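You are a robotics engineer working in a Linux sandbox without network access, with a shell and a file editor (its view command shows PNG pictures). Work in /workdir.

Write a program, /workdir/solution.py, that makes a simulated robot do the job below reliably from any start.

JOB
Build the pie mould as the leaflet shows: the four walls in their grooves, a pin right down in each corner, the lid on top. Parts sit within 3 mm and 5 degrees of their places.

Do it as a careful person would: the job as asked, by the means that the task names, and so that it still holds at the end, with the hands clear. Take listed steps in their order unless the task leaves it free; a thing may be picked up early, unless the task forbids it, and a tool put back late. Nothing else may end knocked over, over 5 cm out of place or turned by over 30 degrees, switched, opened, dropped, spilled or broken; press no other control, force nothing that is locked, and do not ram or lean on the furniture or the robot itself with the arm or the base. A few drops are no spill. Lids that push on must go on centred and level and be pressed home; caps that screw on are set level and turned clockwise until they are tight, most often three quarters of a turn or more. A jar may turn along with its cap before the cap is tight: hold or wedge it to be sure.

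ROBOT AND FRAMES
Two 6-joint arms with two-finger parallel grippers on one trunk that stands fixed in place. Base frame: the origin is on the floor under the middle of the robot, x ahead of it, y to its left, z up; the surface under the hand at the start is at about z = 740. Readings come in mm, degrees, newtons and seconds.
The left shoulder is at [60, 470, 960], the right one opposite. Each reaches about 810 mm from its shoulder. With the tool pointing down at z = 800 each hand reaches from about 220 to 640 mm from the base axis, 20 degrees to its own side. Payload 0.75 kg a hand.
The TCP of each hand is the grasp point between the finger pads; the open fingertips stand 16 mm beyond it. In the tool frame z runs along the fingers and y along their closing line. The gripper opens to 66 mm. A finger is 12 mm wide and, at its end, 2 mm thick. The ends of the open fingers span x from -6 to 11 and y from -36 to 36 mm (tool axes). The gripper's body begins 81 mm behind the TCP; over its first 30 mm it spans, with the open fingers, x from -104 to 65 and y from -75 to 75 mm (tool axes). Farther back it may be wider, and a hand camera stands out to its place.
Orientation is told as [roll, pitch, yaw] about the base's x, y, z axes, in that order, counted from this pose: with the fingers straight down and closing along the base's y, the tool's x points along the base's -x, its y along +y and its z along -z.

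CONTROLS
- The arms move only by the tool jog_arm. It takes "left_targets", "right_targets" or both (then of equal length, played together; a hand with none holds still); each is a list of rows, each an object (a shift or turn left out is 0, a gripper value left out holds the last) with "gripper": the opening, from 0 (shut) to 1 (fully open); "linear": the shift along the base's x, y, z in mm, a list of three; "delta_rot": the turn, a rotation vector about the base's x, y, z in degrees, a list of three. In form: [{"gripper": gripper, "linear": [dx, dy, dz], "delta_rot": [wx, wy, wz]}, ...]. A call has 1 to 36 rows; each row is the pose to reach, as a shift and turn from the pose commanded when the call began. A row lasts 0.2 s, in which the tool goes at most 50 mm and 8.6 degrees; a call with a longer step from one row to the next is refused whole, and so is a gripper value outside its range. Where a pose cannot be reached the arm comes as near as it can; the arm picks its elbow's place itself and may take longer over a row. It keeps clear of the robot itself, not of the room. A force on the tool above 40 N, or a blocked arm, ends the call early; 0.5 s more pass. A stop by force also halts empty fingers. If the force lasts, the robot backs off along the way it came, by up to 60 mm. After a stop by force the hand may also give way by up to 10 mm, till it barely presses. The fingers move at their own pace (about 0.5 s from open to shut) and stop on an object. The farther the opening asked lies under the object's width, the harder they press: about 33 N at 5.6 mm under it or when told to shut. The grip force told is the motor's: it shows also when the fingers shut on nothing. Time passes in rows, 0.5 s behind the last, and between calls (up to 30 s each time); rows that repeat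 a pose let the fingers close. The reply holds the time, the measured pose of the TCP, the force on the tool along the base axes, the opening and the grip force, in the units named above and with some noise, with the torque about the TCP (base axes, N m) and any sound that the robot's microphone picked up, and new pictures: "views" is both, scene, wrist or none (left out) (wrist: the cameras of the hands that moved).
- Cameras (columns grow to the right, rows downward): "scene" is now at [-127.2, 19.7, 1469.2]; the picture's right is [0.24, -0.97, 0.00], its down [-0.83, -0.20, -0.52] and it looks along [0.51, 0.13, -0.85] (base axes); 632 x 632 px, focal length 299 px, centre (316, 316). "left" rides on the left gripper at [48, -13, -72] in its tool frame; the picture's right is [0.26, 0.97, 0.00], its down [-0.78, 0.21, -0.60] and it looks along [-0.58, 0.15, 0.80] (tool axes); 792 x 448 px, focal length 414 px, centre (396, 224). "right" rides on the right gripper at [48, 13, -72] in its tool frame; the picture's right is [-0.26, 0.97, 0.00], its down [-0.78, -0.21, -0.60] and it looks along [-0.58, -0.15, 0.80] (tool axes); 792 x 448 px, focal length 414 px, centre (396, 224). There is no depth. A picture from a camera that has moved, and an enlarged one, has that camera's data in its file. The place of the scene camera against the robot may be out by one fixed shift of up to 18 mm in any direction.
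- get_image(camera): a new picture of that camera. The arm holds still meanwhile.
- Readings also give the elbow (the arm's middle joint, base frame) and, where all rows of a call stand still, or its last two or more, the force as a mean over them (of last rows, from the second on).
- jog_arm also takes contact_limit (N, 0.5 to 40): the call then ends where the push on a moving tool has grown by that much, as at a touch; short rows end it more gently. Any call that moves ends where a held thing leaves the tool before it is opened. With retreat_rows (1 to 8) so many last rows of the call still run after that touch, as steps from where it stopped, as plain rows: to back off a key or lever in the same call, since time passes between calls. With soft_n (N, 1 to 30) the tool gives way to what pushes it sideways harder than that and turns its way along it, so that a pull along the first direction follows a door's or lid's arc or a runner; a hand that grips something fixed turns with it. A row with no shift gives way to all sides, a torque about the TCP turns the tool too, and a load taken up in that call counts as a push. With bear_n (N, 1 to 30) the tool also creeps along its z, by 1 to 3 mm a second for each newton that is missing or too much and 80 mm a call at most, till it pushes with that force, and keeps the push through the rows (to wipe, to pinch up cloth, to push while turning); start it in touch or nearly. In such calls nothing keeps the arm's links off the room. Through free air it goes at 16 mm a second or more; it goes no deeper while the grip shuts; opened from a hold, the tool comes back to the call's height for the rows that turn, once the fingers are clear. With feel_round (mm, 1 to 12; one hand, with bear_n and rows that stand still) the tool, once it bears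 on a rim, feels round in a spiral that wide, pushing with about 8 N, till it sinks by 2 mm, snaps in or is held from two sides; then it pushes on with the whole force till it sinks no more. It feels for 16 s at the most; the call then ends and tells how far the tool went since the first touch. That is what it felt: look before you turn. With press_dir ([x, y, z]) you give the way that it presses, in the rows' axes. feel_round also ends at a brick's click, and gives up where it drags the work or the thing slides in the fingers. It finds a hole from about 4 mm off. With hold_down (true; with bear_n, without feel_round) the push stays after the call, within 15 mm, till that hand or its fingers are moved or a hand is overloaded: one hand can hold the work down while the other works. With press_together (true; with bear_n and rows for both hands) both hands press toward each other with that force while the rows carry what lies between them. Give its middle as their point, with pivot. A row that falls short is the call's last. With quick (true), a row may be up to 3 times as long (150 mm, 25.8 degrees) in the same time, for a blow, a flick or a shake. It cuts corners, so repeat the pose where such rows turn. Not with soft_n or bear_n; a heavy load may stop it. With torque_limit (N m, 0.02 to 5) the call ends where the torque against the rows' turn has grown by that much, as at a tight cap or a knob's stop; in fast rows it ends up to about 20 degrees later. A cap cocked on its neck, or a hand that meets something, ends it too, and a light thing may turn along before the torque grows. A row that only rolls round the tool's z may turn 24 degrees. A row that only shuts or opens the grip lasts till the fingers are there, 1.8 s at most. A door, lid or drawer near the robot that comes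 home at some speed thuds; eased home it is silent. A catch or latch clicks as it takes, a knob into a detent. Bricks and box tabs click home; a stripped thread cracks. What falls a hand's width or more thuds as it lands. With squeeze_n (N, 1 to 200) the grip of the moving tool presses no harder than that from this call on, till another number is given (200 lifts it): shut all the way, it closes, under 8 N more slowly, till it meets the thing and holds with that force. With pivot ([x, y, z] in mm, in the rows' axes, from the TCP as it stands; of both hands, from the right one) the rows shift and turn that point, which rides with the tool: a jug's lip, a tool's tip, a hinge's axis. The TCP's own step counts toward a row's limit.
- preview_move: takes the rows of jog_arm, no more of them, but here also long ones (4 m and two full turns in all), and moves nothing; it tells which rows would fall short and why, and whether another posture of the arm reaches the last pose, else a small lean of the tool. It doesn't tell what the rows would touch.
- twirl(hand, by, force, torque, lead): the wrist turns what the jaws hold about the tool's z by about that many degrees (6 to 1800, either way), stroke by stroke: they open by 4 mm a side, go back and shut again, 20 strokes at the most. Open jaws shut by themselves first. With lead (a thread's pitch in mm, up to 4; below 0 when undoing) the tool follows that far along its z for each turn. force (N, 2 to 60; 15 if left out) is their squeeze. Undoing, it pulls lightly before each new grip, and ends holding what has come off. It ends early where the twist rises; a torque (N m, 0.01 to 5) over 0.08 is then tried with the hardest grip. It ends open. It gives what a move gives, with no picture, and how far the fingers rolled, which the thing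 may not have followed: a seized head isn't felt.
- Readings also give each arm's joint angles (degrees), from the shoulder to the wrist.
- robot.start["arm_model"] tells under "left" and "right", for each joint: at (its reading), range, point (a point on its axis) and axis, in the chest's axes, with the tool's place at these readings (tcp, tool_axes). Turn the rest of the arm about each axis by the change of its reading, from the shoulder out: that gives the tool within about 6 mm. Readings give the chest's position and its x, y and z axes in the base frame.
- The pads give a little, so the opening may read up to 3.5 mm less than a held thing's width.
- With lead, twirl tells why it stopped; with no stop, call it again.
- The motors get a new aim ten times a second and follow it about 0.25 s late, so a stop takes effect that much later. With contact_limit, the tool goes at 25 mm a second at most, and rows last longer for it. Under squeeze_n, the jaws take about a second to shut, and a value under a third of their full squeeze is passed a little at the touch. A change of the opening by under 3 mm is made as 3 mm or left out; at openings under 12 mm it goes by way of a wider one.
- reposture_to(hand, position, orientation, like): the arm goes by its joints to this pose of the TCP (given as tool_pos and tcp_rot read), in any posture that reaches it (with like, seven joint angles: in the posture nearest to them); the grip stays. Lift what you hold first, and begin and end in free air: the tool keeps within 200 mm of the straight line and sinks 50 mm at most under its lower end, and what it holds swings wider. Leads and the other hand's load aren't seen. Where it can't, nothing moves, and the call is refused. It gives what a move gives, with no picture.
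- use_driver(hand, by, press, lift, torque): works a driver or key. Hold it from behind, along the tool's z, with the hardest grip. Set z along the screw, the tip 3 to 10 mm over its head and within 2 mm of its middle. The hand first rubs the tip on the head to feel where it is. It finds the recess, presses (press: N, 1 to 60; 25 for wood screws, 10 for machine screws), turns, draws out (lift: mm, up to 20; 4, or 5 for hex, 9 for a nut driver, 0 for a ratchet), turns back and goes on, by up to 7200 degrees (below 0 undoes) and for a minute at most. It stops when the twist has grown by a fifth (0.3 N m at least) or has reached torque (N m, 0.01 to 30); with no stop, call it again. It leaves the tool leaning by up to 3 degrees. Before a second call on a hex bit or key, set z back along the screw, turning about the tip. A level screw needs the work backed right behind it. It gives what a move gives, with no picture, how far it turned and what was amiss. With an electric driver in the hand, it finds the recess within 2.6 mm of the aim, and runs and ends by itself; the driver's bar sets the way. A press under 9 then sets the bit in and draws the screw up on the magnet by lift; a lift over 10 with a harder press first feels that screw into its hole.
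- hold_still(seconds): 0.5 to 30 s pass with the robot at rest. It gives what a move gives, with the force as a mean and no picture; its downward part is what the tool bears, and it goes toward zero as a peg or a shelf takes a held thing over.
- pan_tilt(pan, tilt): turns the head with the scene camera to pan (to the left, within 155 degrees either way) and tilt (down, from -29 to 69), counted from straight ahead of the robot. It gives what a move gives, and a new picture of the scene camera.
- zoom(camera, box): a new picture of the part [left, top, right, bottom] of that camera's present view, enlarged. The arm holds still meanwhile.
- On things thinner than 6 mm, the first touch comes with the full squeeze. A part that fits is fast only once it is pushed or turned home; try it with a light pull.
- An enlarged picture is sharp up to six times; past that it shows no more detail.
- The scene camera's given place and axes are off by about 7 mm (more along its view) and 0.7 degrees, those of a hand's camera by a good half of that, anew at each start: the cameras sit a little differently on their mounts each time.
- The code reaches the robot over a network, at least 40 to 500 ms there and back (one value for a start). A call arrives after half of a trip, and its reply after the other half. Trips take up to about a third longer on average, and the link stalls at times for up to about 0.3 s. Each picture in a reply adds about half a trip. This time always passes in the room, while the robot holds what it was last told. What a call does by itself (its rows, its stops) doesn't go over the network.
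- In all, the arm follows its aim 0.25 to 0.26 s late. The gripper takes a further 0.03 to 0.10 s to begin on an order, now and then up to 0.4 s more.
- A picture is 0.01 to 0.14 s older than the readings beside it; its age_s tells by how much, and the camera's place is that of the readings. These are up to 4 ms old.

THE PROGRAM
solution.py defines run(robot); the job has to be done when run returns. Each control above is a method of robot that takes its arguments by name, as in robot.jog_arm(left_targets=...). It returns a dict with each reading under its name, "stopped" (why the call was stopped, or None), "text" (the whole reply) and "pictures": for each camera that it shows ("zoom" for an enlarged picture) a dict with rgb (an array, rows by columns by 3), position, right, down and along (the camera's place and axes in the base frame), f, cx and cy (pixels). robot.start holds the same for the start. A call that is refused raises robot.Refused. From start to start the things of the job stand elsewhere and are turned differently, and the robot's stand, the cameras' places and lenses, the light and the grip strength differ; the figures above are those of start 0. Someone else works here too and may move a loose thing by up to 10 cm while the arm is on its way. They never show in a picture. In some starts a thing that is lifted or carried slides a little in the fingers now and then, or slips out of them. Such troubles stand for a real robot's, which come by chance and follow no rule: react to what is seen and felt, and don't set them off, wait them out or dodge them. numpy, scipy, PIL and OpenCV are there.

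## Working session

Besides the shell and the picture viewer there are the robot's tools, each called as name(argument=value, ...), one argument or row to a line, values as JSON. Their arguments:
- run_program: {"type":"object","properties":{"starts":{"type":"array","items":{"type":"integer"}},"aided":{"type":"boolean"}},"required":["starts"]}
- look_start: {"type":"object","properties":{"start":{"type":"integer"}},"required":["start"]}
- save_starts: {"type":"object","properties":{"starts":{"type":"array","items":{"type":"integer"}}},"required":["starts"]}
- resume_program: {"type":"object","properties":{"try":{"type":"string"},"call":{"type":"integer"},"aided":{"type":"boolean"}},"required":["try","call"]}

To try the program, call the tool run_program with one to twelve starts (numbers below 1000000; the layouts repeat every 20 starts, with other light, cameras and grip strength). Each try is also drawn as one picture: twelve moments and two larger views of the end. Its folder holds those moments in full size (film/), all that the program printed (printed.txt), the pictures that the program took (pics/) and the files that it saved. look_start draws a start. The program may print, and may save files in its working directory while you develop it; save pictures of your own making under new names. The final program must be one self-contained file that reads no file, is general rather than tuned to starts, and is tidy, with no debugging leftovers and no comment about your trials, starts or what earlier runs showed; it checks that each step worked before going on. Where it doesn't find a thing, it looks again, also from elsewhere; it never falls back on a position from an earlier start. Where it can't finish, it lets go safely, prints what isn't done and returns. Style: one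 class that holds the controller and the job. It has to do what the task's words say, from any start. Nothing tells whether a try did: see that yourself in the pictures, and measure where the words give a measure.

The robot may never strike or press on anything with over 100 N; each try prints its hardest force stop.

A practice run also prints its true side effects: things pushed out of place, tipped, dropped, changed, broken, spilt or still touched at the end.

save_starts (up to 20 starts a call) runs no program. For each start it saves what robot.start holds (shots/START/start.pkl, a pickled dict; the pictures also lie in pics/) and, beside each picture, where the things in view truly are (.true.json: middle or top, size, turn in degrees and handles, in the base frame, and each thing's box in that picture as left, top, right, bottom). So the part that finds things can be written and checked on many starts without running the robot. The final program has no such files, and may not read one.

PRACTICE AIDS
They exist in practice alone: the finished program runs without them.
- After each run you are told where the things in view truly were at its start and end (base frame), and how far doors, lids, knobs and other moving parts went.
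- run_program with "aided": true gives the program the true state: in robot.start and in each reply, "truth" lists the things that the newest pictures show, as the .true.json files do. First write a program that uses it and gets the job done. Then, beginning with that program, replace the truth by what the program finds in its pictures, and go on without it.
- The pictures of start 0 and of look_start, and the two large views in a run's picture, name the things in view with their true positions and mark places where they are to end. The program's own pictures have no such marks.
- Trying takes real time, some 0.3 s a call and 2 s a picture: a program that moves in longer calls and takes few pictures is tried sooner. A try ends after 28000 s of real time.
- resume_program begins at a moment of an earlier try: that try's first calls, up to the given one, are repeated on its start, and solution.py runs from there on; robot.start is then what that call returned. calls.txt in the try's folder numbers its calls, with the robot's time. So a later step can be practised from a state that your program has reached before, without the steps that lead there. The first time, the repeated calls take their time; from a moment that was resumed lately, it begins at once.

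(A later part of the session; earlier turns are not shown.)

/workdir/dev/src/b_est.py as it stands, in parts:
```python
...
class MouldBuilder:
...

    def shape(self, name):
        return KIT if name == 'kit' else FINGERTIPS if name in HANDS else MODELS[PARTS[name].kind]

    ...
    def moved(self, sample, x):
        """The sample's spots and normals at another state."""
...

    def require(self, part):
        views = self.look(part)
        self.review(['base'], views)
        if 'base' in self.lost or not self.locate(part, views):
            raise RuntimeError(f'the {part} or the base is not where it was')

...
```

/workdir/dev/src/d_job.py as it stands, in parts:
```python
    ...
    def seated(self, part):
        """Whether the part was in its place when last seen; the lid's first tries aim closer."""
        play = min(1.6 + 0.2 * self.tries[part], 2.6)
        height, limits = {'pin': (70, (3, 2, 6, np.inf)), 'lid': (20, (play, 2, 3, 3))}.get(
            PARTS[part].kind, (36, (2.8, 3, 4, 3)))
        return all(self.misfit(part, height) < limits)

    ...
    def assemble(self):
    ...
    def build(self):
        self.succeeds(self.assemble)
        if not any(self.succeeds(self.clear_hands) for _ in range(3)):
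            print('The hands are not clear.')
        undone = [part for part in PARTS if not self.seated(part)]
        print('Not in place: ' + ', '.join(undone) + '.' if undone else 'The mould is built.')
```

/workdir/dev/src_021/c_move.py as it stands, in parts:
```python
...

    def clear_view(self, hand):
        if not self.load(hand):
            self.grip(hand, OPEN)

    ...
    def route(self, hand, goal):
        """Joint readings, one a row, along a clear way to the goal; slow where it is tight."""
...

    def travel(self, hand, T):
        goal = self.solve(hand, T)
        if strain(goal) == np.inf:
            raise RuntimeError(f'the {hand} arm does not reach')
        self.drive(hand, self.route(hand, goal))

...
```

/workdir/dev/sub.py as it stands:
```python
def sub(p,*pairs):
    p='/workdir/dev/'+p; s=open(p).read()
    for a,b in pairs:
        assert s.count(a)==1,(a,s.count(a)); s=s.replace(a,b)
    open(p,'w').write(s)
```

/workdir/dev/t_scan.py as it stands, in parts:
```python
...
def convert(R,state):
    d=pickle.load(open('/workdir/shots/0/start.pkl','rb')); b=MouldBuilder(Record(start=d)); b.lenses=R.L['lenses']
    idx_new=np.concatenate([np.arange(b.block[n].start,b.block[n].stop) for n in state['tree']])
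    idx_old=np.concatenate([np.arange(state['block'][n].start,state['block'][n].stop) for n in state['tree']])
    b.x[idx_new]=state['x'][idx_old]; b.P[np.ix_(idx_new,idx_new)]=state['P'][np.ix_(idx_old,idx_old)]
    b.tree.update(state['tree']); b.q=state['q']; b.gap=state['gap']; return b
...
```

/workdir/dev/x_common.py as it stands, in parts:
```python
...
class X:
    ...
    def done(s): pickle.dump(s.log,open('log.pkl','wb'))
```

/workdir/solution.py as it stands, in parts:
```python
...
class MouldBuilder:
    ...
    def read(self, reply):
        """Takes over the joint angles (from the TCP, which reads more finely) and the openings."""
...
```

run_program(
  starts=[150,151,152,157],
)

```text
start 150: the program ran to its end; ended at 767 s after 403 calls; force stops 0; side effects: none; picture: runs/023_start150/film.png
truly, at the start (base frame, mm): long mould wall middle [345.0, 165.0, 788.0], turned -90.0 degrees; short mould wall middle [465.0, 225.0, 788.0], turned -90.0 degrees; long mould wall middle [405.0, 165.0, 788.0], turned -90.0 degrees; short mould wall middle [465.0, 103.0, 788.0], turned -90.0 degrees; corner pin middle [344.0, -240.0, 792.0], turned -90.0 degrees; corner pin middle [344.0, -285.0, 792.0], turned -90.0 degrees; corner pin middle [344.0, -330.0, 792.0], turned -90.0 degrees; corner pin middle [344.0, -375.0, 792.0], turned -90.0 degrees; wooden mould lid middle [440.0, -305.0, 773.0], turned -90.0 degrees; mould board middle [480.0, -70.0, 761.0], turned -90.0 degrees; mould base middle [510.0, -70.0, 759.0], turned -90.0 degrees
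truly, at the end (base frame, mm): long mould wall middle [470.0, -70.0, 792.0], turned -90.0 degrees; short mould wall middle [510.0, 20.0, 792.0], turned 0.0 degrees; long mould wall middle [550.0, -70.0, 792.0], turned -90.0 degrees; short mould wall middle [510.0, -160.0, 792.0], turned -180.0 degrees; corner pin middle [550.0, 20.0, 804.0], turned 115.0 degrees; corner pin middle [471.0, 20.0, 804.0], turned 1.0 degrees; corner pin middle [550.0, -160.0, 804.0], turned 105.0 degrees; corner pin middle [471.0, -160.0, 804.0], turned -164.0 degrees; wooden mould lid middle [510.0, -71.0, 842.0], turned -90.0 degrees; mould base middle [510.0, -70.0, 759.0], turned -90.0 degrees; mould board middle [480.0, -70.0, 761.0], turned -90.0 degrees; leaflet middle [791.0, -152.0, 873.0], turned -84.0 degrees
INJECTED kit error far left pin [-50.2 -47.6   0.    0.    0.    7.5]
Setback: the far left pin or the base is not where it was.
The mould is built.
cpu 114.338577058

start 151: the program ran to its end; ended at 988 s after 404 calls; force stops 0; side effects: none; picture: runs/023_start151/film.png
truly, at the start (base frame, mm): long mould wall middle [345.0, 265.0, 788.0], turned -90.0 degrees; short mould wall middle [465.0, 325.0, 788.0], turned -90.0 degrees; long mould wall middle [405.0, 265.0, 788.0], turned -90.0 degrees; short mould wall middle [465.0, 203.0, 788.0], turned -90.0 degrees; corner pin middle [344.0, -140.0, 792.0], turned -90.0 degrees; corner pin middle [344.0, -185.0, 792.0], turned -90.0 degrees; corner pin middle [344.0, -231.0, 792.0], turned -90.0 degrees; corner pin middle [344.0, -275.0, 792.0], turned -90.0 degrees; wooden mould lid middle [440.0, -205.0, 773.0], turned -90.0 degrees; mould board middle [480.0, 30.0, 761.0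], turned -90.0 degrees; mould base middle [510.0, 30.0, 759.0], turned -90.0 degrees
truly, at the end (base frame, mm): long mould wall middle [470.0, 30.0, 792.0], turned 90.0 degrees; short mould wall middle [511.0, 120.0, 792.0], turned 180.0 degrees; long mould wall middle [550.0, 29.0, 792.0], turned -90.0 degrees; short mould wall middle [511.0, -60.0, 792.0], turned 180.0 degrees; corner pin middle [550.0, 119.0, 804.0], turned -120.0 degrees; corner pin middle [471.0, 120.0, 804.0], turned 15.0 degrees; corner pin middle [551.0, -60.0, 804.0], turned 180.0 degrees; corner pin middle [471.0, -60.0, 804.0], turned 60.0 degrees; wooden mould lid middle [511.0, 30.0, 842.0], turned 90.0 degrees; mould base middle [510.0, 30.0, 759.0], turned -90.0 degrees; mould board middle [480.0, 30.0, 761.0], turned -90.0 degrees; leaflet middle [812.0, 23.0, 873.0], turned -96.0 degrees
INJECTED kit error near left pin [-78.4 -61.8   0.    0.    0.   -3. ]
Setback: the near left pin or the base is not where it was.
The mould is built.
cpu 118.547930553

start 152: the program ran to its end; ended at 929 s after 407 calls; force stops 0; side effects: none; picture: runs/023_start152/film.png
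truly, at the start (base frame, mm): long mould wall middle [395.0, 215.0, 788.0], turned -90.0 degrees; short mould wall middle [515.0, 275.0, 788.0], turned -90.0 degrees; long mould wall middle [455.0, 215.0, 788.0], turned -90.0 degrees; short mould wall middle [515.0, 153.0, 788.0], turned -90.0 degrees; corner pin middle [394.0, -190.0, 792.0], turned -90.0 degrees; corner pin middle [394.0, -235.0, 792.0], turned -90.0 degrees; corner pin middle [394.0, -281.0, 792.0], turned -90.0 degrees; corner pin middle [394.0, -325.0, 792.0], turned -90.0 degrees; wooden mould lid middle [490.0, -255.0, 773.0], turned -90.0 degrees; mould board middle [530.0, -20.0, 761.0], turned -90.0 degrees; mould base middle [560.0, -20.0, 759.0], turned -90.0 degrees
truly, at the end (base frame, mm): long mould wall middle [520.0, -20.0, 792.0], turned -90.0 degrees; short mould wall middle [561.0, 69.0, 792.0], turned 0.0 degrees; long mould wall middle [600.0, -20.0, 792.0], turned -90.0 degrees; short mould wall middle [561.0, -110.0, 792.0], turned -180.0 degrees; corner pin middle [601.0, 69.0, 804.0], turned -91.0 degrees; corner pin middle [521.0, 70.0, 804.0], turned 32.0 degrees; corner pin middle [600.0, -110.0, 804.0], turned -20.0 degrees; corner pin middle [521.0, -110.0, 804.0], turned -90.0 degrees; wooden mould lid middle [560.0, -21.0, 842.0], turned -90.0 degrees; mould base middle [560.0, -20.0, 759.0], turned -90.0 degrees; mould board middle [530.0, -20.0, 761.0], turned -90.0 degrees; leaflet middle [853.0, -112.0, 873.0], turned -90.0 degrees
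[138] STOPPED stopped in row 5 (left hand): the held thing left the tool; the commanded pose is now the measured one
Setback: the left arm fell short: stopped in row 5 (left hand): the held thing left the tool; the commanded pose is now the measured one.
INJECTED kit error far left pin [61.2 -3.8  0.   0.   0.   3.7]
Setback: the far left pin or the base is not where it was.
The mould is built.
cpu 126.594654058

start 157: the program ran to its end; ended at 902 s after 448 calls; force stops 0; side effects: none; picture: runs/023_start157/film.png
truly, at the start (base frame, mm): long mould wall middle [445.0, 365.0, 788.0], turned -90.0 degrees; short mould wall middle [565.0, 425.0, 788.0], turned -90.0 degrees; long mould wall middle [505.0, 365.0, 788.0], turned -90.0 degrees; short mould wall middle [565.0, 303.0, 788.0], turned -90.0 degrees; corner pin middle [444.0, -40.0, 792.0], turned -90.0 degrees; corner pin middle [444.0, -85.0, 792.0], turned -90.0 degrees; corner pin middle [444.0, -130.0, 792.0], turned -90.0 degrees; corner pin middle [444.0, -175.0, 792.0], turned -90.0 degrees; wooden mould lid middle [540.0, -105.0, 773.0], turned -90.0 degrees; mould board middle [580.0, 130.0, 761.0], turned -90.0 degrees; mould base middle [610.0, 130.0, 759.0], turned -90.0 degrees
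truly, at the end (base frame, mm): long mould wall middle [570.0, 130.0, 792.0], turned -90.0 degrees; short mould wall middle [610.0, 220.0, 792.0], turned 180.0 degrees; long mould wall middle [650.0, 130.0, 792.0], turned -90.0 degrees; short mould wall middle [610.0, 40.0, 792.0], turned 0.0 degrees; corner pin middle [649.0, 220.0, 804.0], turned -59.0 degrees; corner pin middle [570.0, 220.0, 804.0], turned -59.0 degrees; corner pin middle [650.0, 40.0, 804.0], turned -75.0 degrees; corner pin middle [570.0, 40.0, 804.0], turned -179.0 degrees; wooden mould lid middle [609.0, 129.0, 842.0], turned -90.0 degrees; mould base middle [609.0, 130.0, 759.0], turned -90.0 degrees; mould board middle [579.0, 130.0, 761.0], turned -90.0 degrees; leaflet middle [919.0, 178.0, 873.0], turned -91.0 degrees
INJECTED kit error far long wall [ 30.3 -83.5   0.    0.    0.    1.6]
Setback: the far long wall or the base is not where it was.
[87] STOPPED stopped in row 8 (left hand): the held thing left the tool; the commanded pose is now the measured one
Setback: the left arm fell short: stopped in row 8 (left hand): the held thing left the tool; the commanded pose is now the measured one.
[168] STOPPED stopped in row 8 (left hand): the held thing left the tool; the commanded pose is now the measured one
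Setback: the left arm fell short: stopped in row 8 (left hand): the held thing left the tool; the commanded pose is now the measured one.
[188] STOPPED stopped in row 7 (left hand): the held thing left the tool; the commanded pose is now the measured one
Setback: the left arm fell short: stopped in row 7 (left hand): the held thing left the tool; the commanded pose is now the measured one.
The mould is built.
cpu 153.128214656
```

```bash
cd /workdir; rm -rf dev/src_024; cp -r dev/src dev/src_024; python3 dev/mk.py final; wc -l solution.py; awk 'length>100' solution.py | wc -l; grep -n -i -E "debug|trial|start [0-9]|open\(|pickle|truth|TODO|print\(" solution.py; python3 - <<'E'
import ast,re,collections
src=open('/workdir/solution.py').read(); t=ast.parse(src)
names=collections.Counter(re.findall(r'[A-Za-z_]\w*',src))
defs=[n.name for n in ast.walk(t) if isinstance(n,(ast.FunctionDef,ast.ClassDef))]+[x.id for n in t.body if isinstance(n,ast.Assign) for tg in n.targets for x in ast.walk(tg) if isinstance(x,ast.Name)]
print('unused',[d for d in defs if names[d]<2])
for f in ast.walk(t):
    if isinstance(f,ast.FunctionDef):
        st={x.id for x in ast.walk(f) if isinstance(x,ast.Name) and isinstance(x.ctx,ast.Store)}|{a.arg for a in f.args.args}
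        ld={x.id for x in ast.walk(f) if isinstance(x,ast.Name) and isinstance(x.ctx,ast.Load)}
        if st-ld-{'_'}: print(f.name,st-ld-{'_'})
print([n.name for n in t.body if isinstance(n,ast.ClassDef)])
E
tail -60 solution.py
```

```text
1759 solution.py
0
783:        trial = np.array([self.moved(sample, self.x + draw)[0] for draw in draws[:20]])
784:        trial -= sample.spots
785:        shifts = trial.mean(1)
787:        warp = (trial - shifts[:, None]).std()
971:        trials = [(T, stir, None) for T in (last, PARTS[part].home, self.seat(part))]
972:        trials += [(T, (15, 15, 15, 4, 4, 4), view)
975:        for T, spread, seen_in in trials:
989:                best = max(best, (score, T), key=lambda trial: trial[0])
1730:                print(f'Setback: {setback}.')
1746:            print(f'Stopped: {failure}.')
1753:            print('The hands are not clear.')
1755:        print('Not in place: ' + ', '.join(undone) + '.' if undone else 'The mould is built.')
unused ['__init__']
shape {'self'}
['MouldBuilder']
        if self.grooved(part):
            self.nudges[part] += 1
            self.straighten(part)
        else:
            self.fetch(part)
            self.insert(part, self.seat(part))
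        self.require(part)
        loose = [wall for wall in self.known(part) if self.grooved(wall) and not self.fast(wall)]
        self.review(['base', *loose], self.look('base', 0.55))

    def assemble(self):
        self.find_kit()
        for hand in HANDS:
            self.take_command(hand)
        for hand in HANDS:
            self.watch(OTHER[hand])
            self.calibrate(hand)
        upset = None
        while upset or self.next_part():
            part = upset or self.next_part()
            self.tries[part] += 1
            if self.tries[part] > 24:
                raise RuntimeError(f'the {part} will not go into its place')
            try:
                if upset:
                    upset = None
                    self.recover(part)
                else:
                    self.work_on(part)
            except (RuntimeError, self.robot.Refused) as setback:
                print(f'Setback: {setback}.')
                upset = part

    def clear_hands(self):
        """Puts down what is still held and parks both hands away from the mould."""
        for part in filter(self.holder, PARTS):
            self.set_down(part)
        for hand in self.aim:
            self.back_off(hand)
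            self.watch(hand)

    @staticmethod
    def succeeds(stage):
        try:
            stage()
        except Exception as failure:
            print(f'Stopped: {failure}.')
            return False
        return True

    def build(self):
        self.succeeds(self.assemble)
        if not any(self.succeeds(self.clear_hands) for _ in range(3)):
            print('The hands are not clear.')
        undone = [part for part in PARTS if not self.seated(part)]
        print('Not in place: ' + ', '.join(undone) + '.' if undone else 'The mould is built.')


def run(robot):
    MouldBuilder(robot).build()
```

```bash
cd /workdir/dev; export OMP_NUM_THREADS=1; python3 - <<'E'
from sub import sub
sub('src/b_est.py',
("""        trial = np.array([self.moved(sample, self.x + draw)[0] for draw in draws[:20]])
        trial -= sample.spots
        shifts = trial.mean(1)
""","""        scatter = np.array([self.moved(sample, self.x + draw)[0] for draw in draws[:20]])
        scatter -= sample.spots
        shifts = scatter.mean(1)
"""),
("warp = (trial - shifts","warp = (scatter - shifts"),
("        trials = [(T, stir, None)","        places = [(T, stir, None)"),
("        trials += [(T, (15","        places += [(T, (15"),
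("for T, spread, seen_in in trials:","for T, spread, seen_in in places:"),
("key=lambda trial: trial[0])","key=lambda scored: scored[0])"),
("    def shape(self, name):\n","    @staticmethod\n    def shape(name):\n"),
("    def require(self, part):\n","    def require(self, part):\n        \"\"\"Looks at a part and the base; it is a setback if either is not where it should be.\"\"\"\n"),
)
sub('src/c_move.py',
("    def travel(self, hand, T):\n","    def travel(self, hand, T):\n        \"\"\"Takes the tool to T by a clear route.\"\"\"\n"),
("    def clear_view(self, hand):\n","    def clear_view(self, hand):\n        \"\"\"Opens empty fingers out of their camera's way.\"\"\"\n"))
sub('src/d_job.py',
("min(1.6 + 0.2 * self.tries[part], 2.6)","min(1.6 + 0.2 * self.tries[part], 2.3)"),
("the lid's first tries aim closer.","the lid gains play with each try."),
("    def assemble(self):\n","    def assemble(self):\n        \"\"\"Works on part after part till each is seen in its place, recovering from setbacks.\"\"\"\n"),
("    def build(self):\n","    def build(self):\n        \"\"\"Does the job, leaves the hands empty and clear, and tells what is not done.\"\"\"\n"))
E
rm -rf src_024; cp -r src src_024; python3 mk.py final; awk 'length>100' ../solution.py; timeout 300 python3 t_plan.py 0 17; timeout 200 python3 t_cases.py 0 2 020_start103 | cut -c1-100; cp ../solution.py final_024.py; md5sum ../solution.py
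```

```text
The mould is built.
0 (410, 130) rows 1420 time 21 carried 545 over {} 
The mould is built.
17 (610, 130) rows 1632 time 20 carried 618 over {} 
020_start103 1 near long wall (array([-66., 103.,  36.]), 0) ok 1.0 13s [(268, 0, (1.64), 418, 0, 1)
9406c646453d3850115cba1b4c8340b7  ../solution.py
```

run_program(
  starts=[200,201,202,203,204,206,207,208,209,210,212,217],
)

```text
start 200: the program ran to its end; ended at 724 s after 352 calls; force stops 0; side effects: none; picture: runs/024_start200/film.png
truly, at the start (base frame, mm): long mould wall middle [245.0, 365.0, 788.0], turned -90.0 degrees; short mould wall middle [365.0, 425.0, 788.0], turned -90.0 degrees; long mould wall middle [305.0, 365.0, 788.0], turned -90.0 degrees; short mould wall middle [365.0, 303.0, 788.0], turned -90.0 degrees; corner pin middle [244.0, -40.0, 792.0], turned -90.0 degrees; corner pin middle [244.0, -85.0, 792.0], turned -90.0 degrees; corner pin middle [244.0, -131.0, 792.0], turned -90.0 degrees; corner pin middle [244.0, -175.0, 792.0], turned -90.0 degrees; wooden mould lid middle [340.0, -105.0, 773.0], turned -90.0 degrees; mould board middle [380.0, 130.0, 761.0], turned -90.0 degrees; mould base middle [410.0, 130.0, 759.0], turned -90.0 degrees; leaflet middle [692.0, 49.0, 873.0], turned -90.0 degrees
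truly, at the end (base frame, mm): long mould wall middle [370.0, 130.0, 792.0], turned 90.0 degrees; short mould wall middle [410.0, 220.0, 792.0], turned 180.0 degrees; long mould wall middle [450.0, 130.0, 792.0], turned -90.0 degrees; short mould wall middle [410.0, 40.0, 792.0], turned 0.0 degrees; corner pin middle [450.0, 220.0, 804.0], turned 89.0 degrees; corner pin middle [371.0, 220.0, 804.0], turned 165.0 degrees; corner pin middle [450.0, 40.0, 804.0], turned -106.0 degrees; corner pin middle [370.0, 40.0, 804.0], turned -165.0 degrees; wooden mould lid middle [410.0, 128.0, 842.0], turned -90.0 degrees; mould base middle [410.0, 130.0, 759.0], turned -90.0 degrees; mould board middle [380.0, 130.0, 761.0], turned -90.0 degrees; leaflet middle [692.0, 49.0, 873.0], turned -90.0 degrees
The mould is built.

start 201: the program ran to its end; ended at 725 s after 374 calls; force stops 0; side effects: none; picture: runs/024_start201/film.png
truly, at the start (base frame, mm): long mould wall middle [295.0, 215.0, 788.0], turned -90.0 degrees; short mould wall middle [415.0, 275.0, 788.0], turned -90.0 degrees; long mould wall middle [355.0, 215.0, 788.0], turned -90.0 degrees; short mould wall middle [415.0, 153.0, 788.0], turned -90.0 degrees; corner pin middle [294.0, -190.0, 792.0], turned -90.0 degrees; corner pin middle [294.0, -235.0, 792.0], turned -90.0 degrees; corner pin middle [294.0, -281.0, 792.0], turned -90.0 degrees; corner pin middle [294.0, -325.0, 792.0], turned -90.0 degrees; wooden mould lid middle [390.0, -255.0, 773.0], turned -90.0 degrees; mould board middle [430.0, -20.0, 761.0], turned -90.0 degrees; mould base middle [460.0, -20.0, 759.0], turned -90.0 degrees
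truly, at the end (base frame, mm): long mould wall middle [420.0, -20.0, 792.0], turned 90.0 degrees; short mould wall middle [461.0, 70.0, 792.0], turned 0.0 degrees; long mould wall middle [500.0, -20.0, 792.0], turned -90.0 degrees; short mould wall middle [461.0, -110.0, 792.0], turned 180.0 degrees; corner pin middle [501.0, 70.0, 804.0], turned -119.0 degrees; corner pin middle [421.0, 71.0, 804.0], turned 14.0 degrees; corner pin middle [500.0, -110.0, 804.0], turned 118.0 degrees; corner pin middle [420.0, -110.0, 804.0], turned 120.0 degrees; wooden mould lid middle [460.0, -21.0, 842.0], turned -90.0 degrees; mould base middle [460.0, -20.0, 759.0], turned -90.0 degrees; mould board middle [430.0, -20.0, 761.0], turned -90.0 degrees; leaflet middle [779.0, -22.0, 873.0], turned -80.0 degrees
The mould is built.

start 202: the program ran to its end; ended at 787 s after 374 calls; force stops 0; side effects: none; picture: runs/024_start202/film.png
truly, at the start (base frame, mm): long mould wall middle [395.0, 265.0, 788.0], turned -90.0 degrees; short mould wall middle [515.0, 325.0, 788.0], turned -90.0 degrees; long mould wall middle [455.0, 265.0, 788.0], turned -90.0 degrees; short mould wall middle [515.0, 203.0, 788.0], turned -90.0 degrees; corner pin middle [394.0, -140.0, 792.0], turned -90.0 degrees; corner pin middle [394.0, -185.0, 792.0], turned -90.0 degrees; corner pin middle [394.0, -231.0, 792.0], turned -90.0 degrees; corner pin middle [394.0, -275.0, 792.0], turned -90.0 degrees; wooden mould lid middle [490.0, -205.0, 773.0], turned -90.0 degrees; mould board middle [530.0, 30.0, 761.0], turned -90.0 degrees; mould base middle [560.0, 30.0, 759.0], turned -90.0 degrees
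truly, at the end (base frame, mm): long mould wall middle [520.0, 29.0, 792.0], turned -90.0 degrees; short mould wall middle [560.0, 119.0, 792.0], turned 0.0 degrees; long mould wall middle [600.0, 30.0, 792.0], turned -90.0 degrees; short mould wall middle [561.0, -61.0, 792.0], turned -180.0 degrees; corner pin middle [600.0, 120.0, 804.0], turned -105.0 degrees; corner pin middle [521.0, 120.0, 804.0], turned 2.0 degrees; corner pin middle [601.0, -60.0, 804.0], turned 60.0 degrees; corner pin middle [521.0, -61.0, 804.0], turned 180.0 degrees; wooden mould lid middle [561.0, 30.0, 842.0], turned -90.0 degrees; mould base middle [560.0, 30.0, 759.0], turned -90.0 degrees; mould board middle [530.0, 30.0, 761.0], turned -90.0 degrees; leaflet middle [847.0, -23.0, 873.0], turned -91.0 degrees
The mould is built.

start 203: the program ran to its end; ended at 705 s after 370 calls; force stops 0; side effects: none; picture: runs/024_start203/film.png
truly, at the start (base frame, mm): long mould wall middle [395.0, 365.0, 788.0], turned -90.0 degrees; short mould wall middle [515.0, 425.0, 788.0], turned -90.0 degrees; long mould wall middle [455.0, 365.0, 788.0], turned -90.0 degrees; short mould wall middle [515.0, 303.0, 788.0], turned -90.0 degrees; corner pin middle [394.0, -40.0, 792.0], turned -90.0 degrees; corner pin middle [394.0, -85.0, 792.0], turned -90.0 degrees; corner pin middle [394.0, -131.0, 792.0], turned -90.0 degrees; corner pin middle [394.0, -175.0, 792.0], turned -90.0 degrees; wooden mould lid middle [490.0, -105.0, 773.0], turned -90.0 degrees; mould board middle [530.0, 130.0, 761.0], turned -90.0 degrees; mould base middle [560.0, 130.0, 759.0], turned -90.0 degrees
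truly, at the end (base frame, mm): long mould wall middle [520.0, 130.0, 792.0], turned 90.0 degrees; short mould wall middle [561.0, 220.0, 792.0], turned 0.0 degrees; long mould wall middle [600.0, 129.0, 792.0], turned -90.0 degrees; short mould wall middle [560.0, 40.0, 792.0], turned 0.0 degrees; corner pin middle [600.0, 220.0, 804.0], turned -60.0 degrees; corner pin middle [521.0, 219.0, 804.0], turned -59.0 degrees; corner pin middle [601.0, 40.0, 804.0], turned -74.0 degrees; corner pin middle [521.0, 40.0, 804.0], turned 180.0 degrees; wooden mould lid middle [561.0, 129.0, 842.0], turned -90.0 degrees; mould board middle [530.0, 130.0, 761.0], turned -90.0 degrees; mould base middle [560.0, 130.0, 759.0], turned -90.0 degrees; leaflet middle [854.0, 152.0, 873.0], turned -99.0 degrees
The mould is built.

start 204: the program ran to its end; ended at 714 s after 359 calls; force stops 0; side effects: none; picture: runs/024_start204/film.png
truly, at the start (base frame, mm): long mould wall middle [295.0, 265.0, 788.0], turned -90.0 degrees; short mould wall middle [415.0, 325.0, 788.0], turned -90.0 degrees; long mould wall middle [355.0, 265.0, 788.0], turned -90.0 degrees; short mould wall middle [415.0, 203.0, 788.0], turned -90.0 degrees; corner pin middle [294.0, -140.0, 792.0], turned -90.0 degrees; corner pin middle [294.0, -185.0, 792.0], turned -90.0 degrees; corner pin middle [294.0, -231.0, 792.0], turned -90.0 degrees; corner pin middle [294.0, -275.0, 792.0], turned -90.0 degrees; wooden mould lid middle [390.0, -205.0, 773.0], turned -90.0 degrees; mould board middle [430.0, 30.0, 761.0], turned -90.0 degrees; mould base middle [460.0, 30.0, 759.0], turned -90.0 degrees; leaflet middle [745.0, 73.0, 873.0], turned -95.0 degrees
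truly, at the end (base frame, mm): long mould wall middle [420.0, 29.0, 792.0], turned 90.0 degrees; short mould wall middle [460.0, 120.0, 792.0], turned 0.0 degrees; long mould wall middle [500.0, 29.0, 792.0], turned -90.0 degrees; short mould wall middle [461.0, -61.0, 792.0], turned 0.0 degrees; corner pin middle [500.0, 119.0, 804.0], turned -90.0 degrees; corner pin middle [420.0, 120.0, 804.0], turned -149.0 degrees; corner pin middle [501.0, -60.0, 804.0], turned 30.0 degrees; corner pin middle [421.0, -61.0, 804.0], turned 121.0 degrees; wooden mould lid middle [461.0, 30.0, 842.0], turned -90.0 degrees; mould base middle [460.0, 30.0, 759.0], turned -90.0 degrees; mould board middle [430.0, 30.0, 761.0], turned -90.0 degrees; leaflet middle [745.0, 73.0, 873.0], turned -95.0 degrees
The mould is built.

start 206: the program ran to its end; ended at 749 s after 357 calls; force stops 0; side effects: none; picture: runs/024_start206/film.png
truly, at the start (base frame, mm): long mould wall middle [345.0, 365.0, 788.0], turned -90.0 degrees; short mould wall middle [465.0, 425.0, 788.0], turned -90.0 degrees; long mould wall middle [405.0, 365.0, 788.0], turned -90.0 degrees; short mould wall middle [465.0, 303.0, 788.0], turned -90.0 degrees; corner pin middle [344.0, -40.0, 792.0], turned -90.0 degrees; corner pin middle [344.0, -85.0, 792.0], turned -90.0 degrees; corner pin middle [344.0, -131.0, 792.0], turned -90.0 degrees; corner pin middle [344.0, -175.0, 792.0], turned -90.0 degrees; wooden mould lid middle [440.0, -105.0, 773.0], turned -90.0 degrees; mould board middle [480.0, 130.0, 761.0], turned -90.0 degrees; mould base middle [510.0, 130.0, 759.0], turned -90.0 degrees
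truly, at the end (base frame, mm): long mould wall middle [470.0, 129.0, 792.0], turned -90.0 degrees; short mould wall middle [511.0, 220.0, 792.0], turned 1.0 degrees; long mould wall middle [550.0, 130.0, 792.0], turned 90.0 degrees; short mould wall middle [510.0, 40.0, 792.0], turned 0.0 degrees; corner pin middle [550.0, 220.0, 804.0], turned -59.0 degrees; corner pin middle [471.0, 219.0, 804.0], turned 41.0 degrees; corner pin middle [550.0, 40.0, 804.0], turned -89.0 degrees; corner pin middle [471.0, 39.0, 804.0], turned -148.0 degrees; wooden mould lid middle [510.0, 129.0, 842.0], turned -90.0 degrees; mould base middle [510.0, 130.0, 759.0], turned -90.0 degrees; mould board middle [480.0, 130.0, 761.0], turned -90.0 degrees; leaflet middle [808.0, 126.0, 873.0], turned -99.0 degrees
The mould is built.

start 207: the program ran to its end; ended at 828 s after 414 calls; force stops 0; side effects: none; picture: runs/024_start207/film.png
truly, at the start (base frame, mm): long mould wall middle [295.0, 365.0, 788.0], turned -90.0 degrees; short mould wall middle [415.0, 425.0, 788.0], turned -90.0 degrees; long mould wall middle [355.0, 365.0, 788.0], turned -90.0 degrees; short mould wall middle [415.0, 303.0, 788.0], turned -90.0 degrees; corner pin middle [294.0, -40.0, 792.0], turned -90.0 degrees; corner pin middle [294.0, -85.0, 792.0], turned -90.0 degrees; corner pin middle [294.0, -130.0, 792.0], turned -90.0 degrees; corner pin middle [294.0, -175.0, 792.0], turned -90.0 degrees; wooden mould lid middle [390.0, -105.0, 773.0], turned -90.0 degrees; mould board middle [430.0, 130.0, 761.0], turned -90.0 degrees; mould base middle [460.0, 130.0, 759.0], turned -90.0 degrees; leaflet middle [738.0, 29.0, 873.0], turned -85.0 degrees
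truly, at the end (base frame, mm): long mould wall middle [420.0, 130.0, 792.0], turned -90.0 degrees; short mould wall middle [460.0, 220.0, 792.0], turned 180.0 degrees; long mould wall middle [500.0, 130.0, 792.0], turned 90.0 degrees; short mould wall middle [461.0, 40.0, 792.0], turned 0.0 degrees; corner pin middle [500.0, 220.0, 804.0], turned 75.0 degrees; corner pin middle [421.0, 220.0, 804.0], turned -105.0 degrees; corner pin middle [501.0, 40.0, 804.0], turned -71.0 degrees; corner pin middle [421.0, 40.0, 804.0], turned -165.0 degrees; wooden mould lid middle [460.0, 129.0, 842.0], turned -90.0 degrees; mould base middle [460.0, 130.0, 759.0], turned -90.0 degrees; mould board middle [430.0, 130.0, 761.0], turned -90.0 degrees; leaflet middle [738.0, 29.0, 873.0], turned -85.0 degrees
The mould is built.

start 208: the program ran to its end; ended at 781 s after 382 calls; force stops 0; side effects: none; picture: runs/024_start208/film.png
truly, at the start (base frame, mm): long mould wall middle [245.0, 315.0, 788.0], turned -90.0 degrees; short mould wall middle [365.0, 375.0, 788.0], turned -90.0 degrees; long mould wall middle [305.0, 315.0, 788.0], turned -90.0 degrees; short mould wall middle [365.0, 253.0, 788.0], turned -90.0 degrees; corner pin middle [244.0, -90.0, 792.0], turned -90.0 degrees; corner pin middle [244.0, -135.0, 792.0], turned -90.0 degrees; corner pin middle [244.0, -180.0, 792.0], turned -90.0 degrees; corner pin middle [244.0, -225.0, 792.0], turned -90.0 degrees; wooden mould lid middle [340.0, -155.0, 773.0], turned -90.0 degrees; mould board middle [380.0, 80.0, 761.0], turned -90.0 degrees; mould base middle [410.0, 80.0, 759.0], turned -90.0 degrees
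truly, at the end (base frame, mm): long mould wall middle [370.0, 80.0, 792.0], turned 90.0 degrees; short mould wall middle [411.0, 170.0, 792.0], turned 180.0 degrees; long mould wall middle [450.0, 79.0, 792.0], turned 90.0 degrees; short mould wall middle [410.0, -10.0, 792.0], turned 0.0 degrees; corner pin middle [450.0, 169.0, 804.0], turned -60.0 degrees; corner pin middle [371.0, 170.0, 804.0], turned -75.0 degrees; corner pin middle [449.0, -11.0, 804.0], turned 165.0 degrees; corner pin middle [370.0, -10.0, 804.0], turned 75.0 degrees; wooden mould lid middle [409.0, 80.0, 842.0], turned -90.0 degrees; mould base middle [410.0, 80.0, 759.0], turned -90.0 degrees; mould board middle [380.0, 80.0, 761.0], turned -90.0 degrees; leaflet middle [696.0, 109.0, 873.0], turned -83.0 degrees
The mould is built.

start 209: the program ran to its end; ended at 745 s after 374 calls; force stops 0; side effects: none; picture: runs/024_start209/film.png
truly, at the start (base frame, mm): long mould wall middle [445.0, 265.0, 788.0], turned -90.0 degrees; short mould wall middle [565.0, 325.0, 788.0], turned -90.0 degrees; long mould wall middle [505.0, 265.0, 788.0], turned -90.0 degrees; short mould wall middle [565.0, 203.0, 788.0], turned -90.0 degrees; corner pin middle [444.0, -140.0, 792.0], turned -90.0 degrees; corner pin middle [444.0, -185.0, 792.0], turned -90.0 degrees; corner pin middle [444.0, -230.0, 792.0], turned -90.0 degrees; corner pin middle [444.0, -275.0, 792.0], turned -90.0 degrees; wooden mould lid middle [540.0, -205.0, 773.0], turned -90.0 degrees; mould board middle [580.0, 30.0, 761.0], turned -90.0 degrees; mould base middle [610.0, 30.0, 759.0], turned -90.0 degrees
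truly, at the end (base frame, mm): long mould wall middle [570.0, 30.0, 792.0], turned -90.0 degrees; short mould wall middle [610.0, 120.0, 792.0], turned 0.0 degrees; long mould wall middle [650.0, 30.0, 792.0], turned -90.0 degrees; short mould wall middle [611.0, -60.0, 792.0], turned -180.0 degrees; corner pin middle [650.0, 120.0, 804.0], turned -104.0 degrees; corner pin middle [571.0, 120.0, 804.0], turned -14.0 degrees; corner pin middle [651.0, -60.0, 804.0], turned 179.0 degrees; corner pin middle [571.0, -61.0, 804.0], turned -179.0 degrees; wooden mould lid middle [610.0, 31.0, 842.0], turned -90.0 degrees; mould board middle [580.0, 30.0, 761.0], turned -90.0 degrees; mould base middle [610.0, 30.0, 759.0], turned -90.0 degrees; leaflet middle [912.0, -26.0, 873.0], turned -78.0 degrees
The mould is built.

start 210: the program ran to its end; ended at 847 s after 399 calls; force stops 0; side effects: none; picture: runs/024_start210/film.png
truly, at the start (base frame, mm): long mould wall middle [345.0, 165.0, 788.0], turned -90.0 degrees; short mould wall middle [465.0, 225.0, 788.0], turned -90.0 degrees; long mould wall middle [405.0, 165.0, 788.0], turned -90.0 degrees; short mould wall middle [465.0, 103.0, 788.0], turned -90.0 degrees; corner pin middle [344.0, -240.0, 792.0], turned -90.0 degrees; corner pin middle [344.0, -285.0, 792.0], turned -90.0 degrees; corner pin middle [344.0, -331.0, 792.0], turned -90.0 degrees; corner pin middle [344.0, -375.0, 792.0], turned -90.0 degrees; wooden mould lid middle [440.0, -305.0, 773.0], turned -90.0 degrees; mould board middle [480.0, -70.0, 761.0], turned -90.0 degrees; mould base middle [510.0, -70.0, 759.0], turned -90.0 degrees
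truly, at the end (base frame, mm): long mould wall middle [470.0, -71.0, 792.0], turned -90.0 degrees; short mould wall middle [510.0, 20.0, 792.0], turned 0.0 degrees; long mould wall middle [550.0, -71.0, 792.0], turned -90.0 degrees; short mould wall middle [510.0, -161.0, 792.0], turned 180.0 degrees; corner pin middle [550.0, 20.0, 804.0], turned 1.0 degrees; corner pin middle [470.0, 20.0, 804.0], turned 0.0 degrees; corner pin middle [550.0, -161.0, 804.0], turned -71.0 degrees; corner pin middle [471.0, -161.0, 804.0], turned 120.0 degrees; wooden mould lid middle [509.0, -71.0, 842.0], turned -90.0 degrees; mould base middle [510.0, -70.0, 759.0], turned -90.0 degrees; mould board middle [480.0, -70.0, 761.0], turned -90.0 degrees; leaflet middle [791.0, -152.0, 873.0], turned -84.0 degrees
Setback: the right arm fell short: stopped in row 7 (right hand): the held thing left the tool; the commanded pose is now the measured one.
Setback: the right arm fell short: stopped in row 5 (right hand): the held thing left the tool; the commanded pose is now the measured one.
The mould is built.

start 212: the program ran to its end; ended at 846 s after 395 calls; force stops 0; side effects: none; picture: runs/024_start212/film.png
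truly, at the start (base frame, mm): long mould wall middle [395.0, 215.0, 788.0], turned -90.0 degrees; short mould wall middle [515.0, 275.0, 788.0], turned -90.0 degrees; long mould wall middle [455.0, 215.0, 788.0], turned -90.0 degrees; short mould wall middle [515.0, 153.0, 788.0], turned -90.0 degrees; corner pin middle [394.0, -190.0, 792.0], turned -90.0 degrees; corner pin middle [394.0, -235.0, 792.0], turned -90.0 degrees; corner pin middle [394.0, -281.0, 792.0], turned -90.0 degrees; corner pin middle [394.0, -325.0, 792.0], turned -90.0 degrees; wooden mould lid middle [490.0, -255.0, 773.0], turned -90.0 degrees; mould board middle [530.0, -20.0, 761.0], turned -90.0 degrees; mould base middle [560.0, -20.0, 759.0], turned -90.0 degrees
truly, at the end (base frame, mm): long mould wall middle [520.0, -20.0, 792.0], turned -90.0 degrees; short mould wall middle [561.0, 70.0, 792.0], turned 0.0 degrees; long mould wall middle [600.0, -20.0, 792.0], turned -90.0 degrees; short mould wall middle [561.0, -110.0, 792.0], turned -180.0 degrees; corner pin middle [601.0, 70.0, 804.0], turned -89.0 degrees; corner pin middle [521.0, 70.0, 804.0], turned 30.0 degrees; corner pin middle [601.0, -109.0, 804.0], turned -106.0 degrees; corner pin middle [521.0, -110.0, 804.0], turned -89.0 degrees; wooden mould lid middle [560.0, -19.0, 842.0], turned -90.0 degrees; mould base middle [560.0, -20.0, 759.0], turned -90.0 degrees; mould board middle [530.0, -20.0, 761.0], turned -90.0 degrees; leaflet middle [853.0, -112.0, 873.0], turned -90.0 degrees
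Setback: something is in the way of the left hand.
The mould is built.

start 217: the program ran to its end; ended at 943 s after 408 calls; force stops 0; side effects: none; picture: runs/024_start217/film.png
truly, at the start (base frame, mm): long mould wall middle [445.0, 365.0, 788.0], turned -90.0 degrees; short mould wall middle [565.0, 425.0, 788.0], turned -90.0 degrees; long mould wall middle [505.0, 365.0, 788.0], turned -90.0 degrees; short mould wall middle [565.0, 303.0, 788.0], turned -90.0 degrees; corner pin middle [444.0, -40.0, 792.0], turned -90.0 degrees; corner pin middle [444.0, -86.0, 792.0], turned -90.0 degrees; corner pin middle [444.0, -131.0, 792.0], turned -90.0 degrees; corner pin middle [444.0, -175.0, 792.0], turned -90.0 degrees; wooden mould lid middle [540.0, -105.0, 773.0], turned -90.0 degrees; mould board middle [580.0, 130.0, 761.0], turned -90.0 degrees; mould base middle [610.0, 130.0, 759.0], turned -90.0 degrees
truly, at the end (base frame, mm): long mould wall middle [570.0, 130.0, 792.0], turned -90.0 degrees; short mould wall middle [611.0, 220.0, 792.0], turned -180.0 degrees; long mould wall middle [650.0, 130.0, 792.0], turned -90.0 degrees; short mould wall middle [611.0, 40.0, 792.0], turned 0.0 degrees; corner pin middle [650.0, 220.0, 804.0], turned -55.0 degrees; corner pin middle [571.0, 220.0, 804.0], turned -59.0 degrees; corner pin middle [650.0, 40.0, 804.0], turned -75.0 degrees; corner pin middle [571.0, 40.0, 804.0], turned 180.0 degrees; wooden mould lid middle [610.0, 130.0, 842.0], turned -90.0 degrees; mould base middle [610.0, 130.0, 759.0], turned -90.0 degrees; mould board middle [580.0, 130.0, 761.0], turned -90.0 degrees; leaflet middle [919.0, 177.0, 873.0], turned -91.0 degrees
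The mould is built.
```

```bash
cd /workdir; md5sum solution.py; ls runs/024_start210 runs/024_start210/film | head -30; python3 - <<'E'
from PIL import Image, ImageDraw
import glob
ds=sorted(glob.glob('/workdir/runs/024_start*'))
S=Image.new('RGB',(1600,1200))
for i,d in enumerate(ds):
    p=[f for f in sorted(glob.glob(d+'/pics/*.png')) if 'zoom' in f][-3]
    im=Image.open(p).convert('RGB'); im.thumbnail((400,400)); ImageDraw.Draw(im).text((4,4),d[-3:],fill=(0,255,0)); S.paste(im,(400*(i%4),400*(i//4)))
S.save('/tmp/ends.png')
E
for s in 210 212; do echo == $s; head -3 runs/024_start$s/calls.txt | cut -c1-200; grep -n -i -E "stopp|left the" runs/024_start$s/calls.txt | cut -c1-220; done
```

```text
9406c646453d3850115cba1b4c8340b7  solution.py
runs/024_start210:
calls.txt
film
film.png
pics
printed.txt
solution.py

runs/024_start210/film:
00_0s.png
01_30s.png
02_73s.png
03_100s.png
04_135s.png
05_192s.png
06_275s.png
07_346s.png
08_433s.png
09_540s.png
10_752s.png
11_847s.png
== 210
1 1.3 s pan_tilt
2 3.0 s zoom
3 4.4 s reposture_to
== 212
1 1.4 s pan_tilt
2 3.8 s zoom
3 5.3 s reposture_to
```

View /tmp/ends.png

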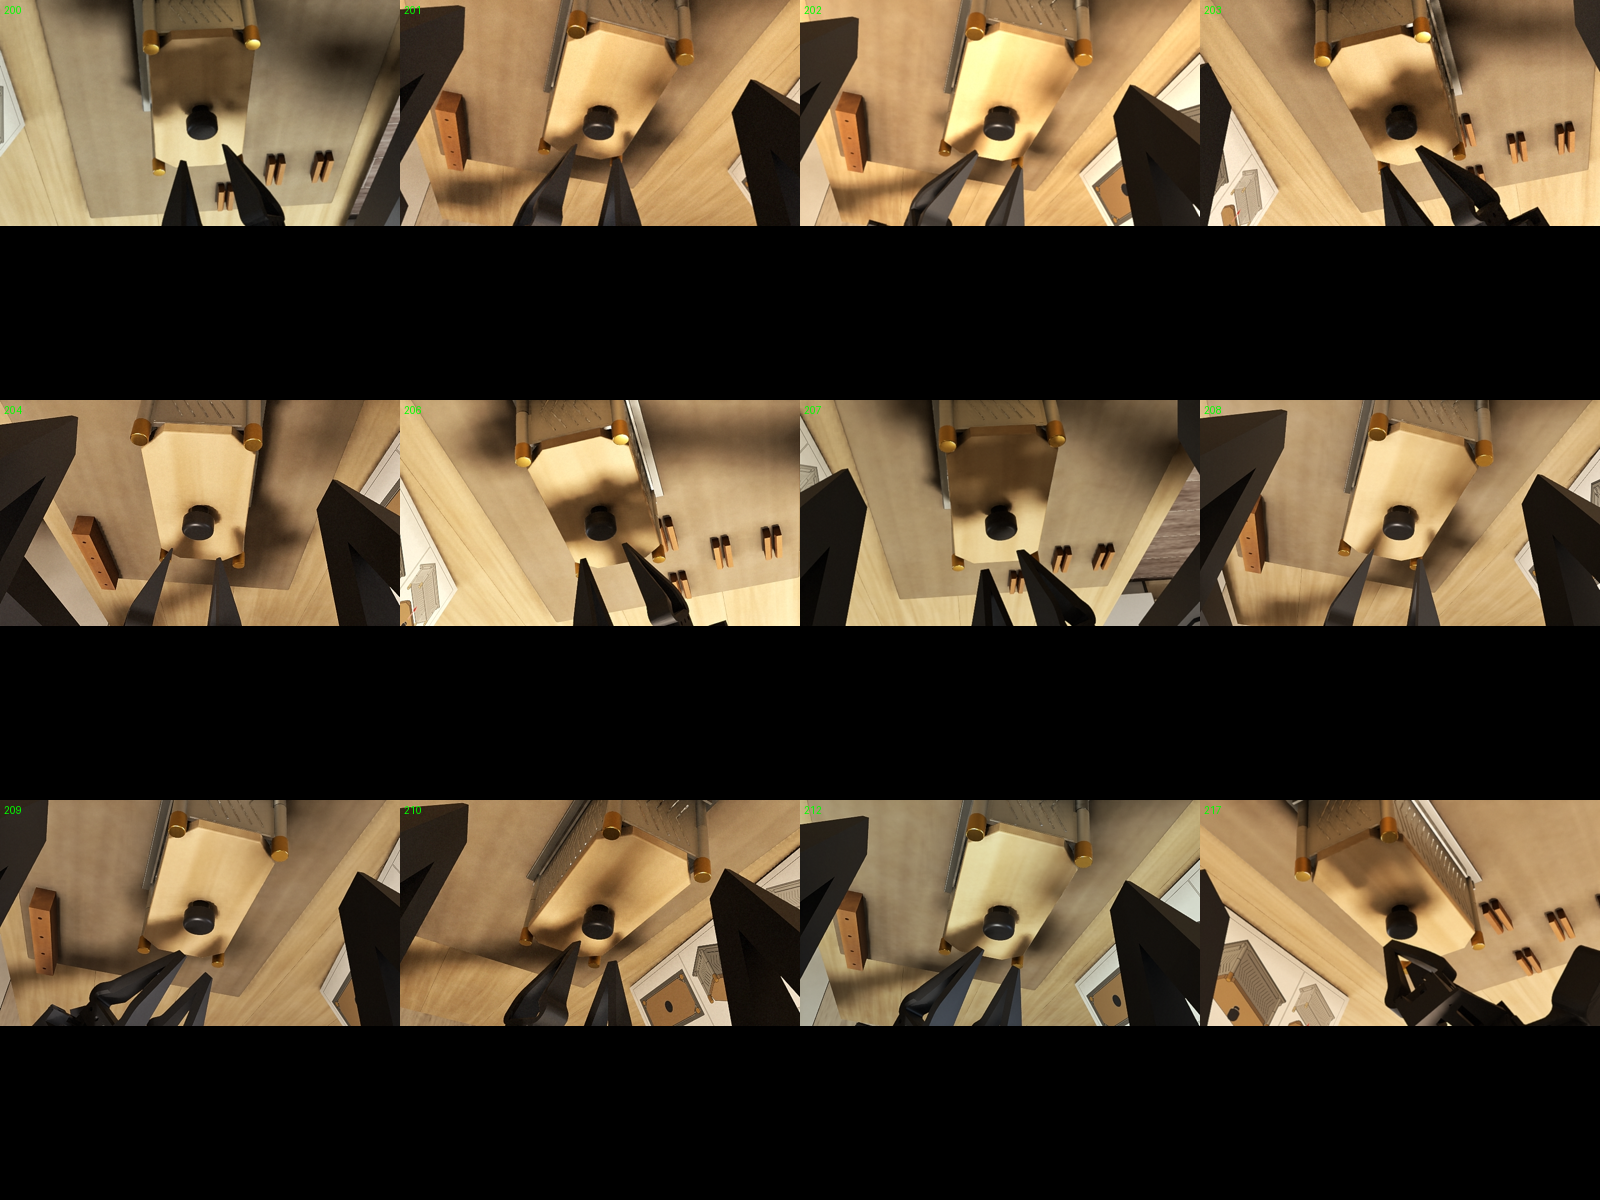

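```bash
cd /workdir; python3 - <<'E'
from PIL import Image, ImageDraw
import glob
ds=sorted(glob.glob('/workdir/runs/024_start*'))
S=Image.new('RGB',(1440,780))
for i,d in enumerate(ds):
    im=Image.open(sorted(glob.glob(d+'/film/*.png'))[-1]).convert('RGB'); w,h=im.size
    im=im.crop((int(.17*w),int(.2*h),int(.83*w),int(.68*h))).resize((360,260)); ImageDraw.Draw(im).text((4,4),d[-3:],fill=(0,255,0)); S.paste(im,(360*(i%4),260*(i//4)))
S.save('/tmp/last.png')
E
for s in 210 212; do echo == $s; grep -n reposture runs/024_start$s/calls.txt; ls runs/024_start$s/pics | grep png | wc -l; done; ls runs/024_start210/pics | grep png | head -8; ls runs/024_start210/pics | grep png | grep -v zoom | tr '\n' ' '
```

```text
== 210
3:3 4.4 s reposture_to
4:4 5.3 s reposture_to
37:37 119.0 s reposture_to
322:322 686.8 s reposture_to
163
== 212
3:3 5.3 s reposture_to
4:4 6.3 s reposture_to
171
000_left.png
000_right.png
000_scene.png
001_scene.png
002_zoom.png
008_left.png
013_left.png
016_left.png
000_left.png 000_right.png 000_scene.png 001_scene.png 008_left.png 013_left.png 016_left.png 021_left.png 027_right.png 030_right.png 035_right.png 038_right.png 043_right.png 063_left.png 070_right.png 082_right.png 090_right.png 099_right.png 102_right.png 109_right.png 119_right.png 125_right.png 134_right.png 137_right.png 146_left.png 159_left.png 165_left.png 176_left.png 179_left.png 185_right.png 203_right.png 212_right.png 223_right.png 231_right.png 246_right.png 254_right.png 259_right.png 270_right.png 278_right.png 291_right.png 296_right.png 307_right.png 310_right.png 317_right.png 331_right.png 338_right.png 348_right.png 351_right.png 358_right.png 373_right.png 378_right.png 389_right.png 393_right.png 404_right.png 407_right.png 414_right.png 424_right.png 429_right.png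 438_right.png 
```

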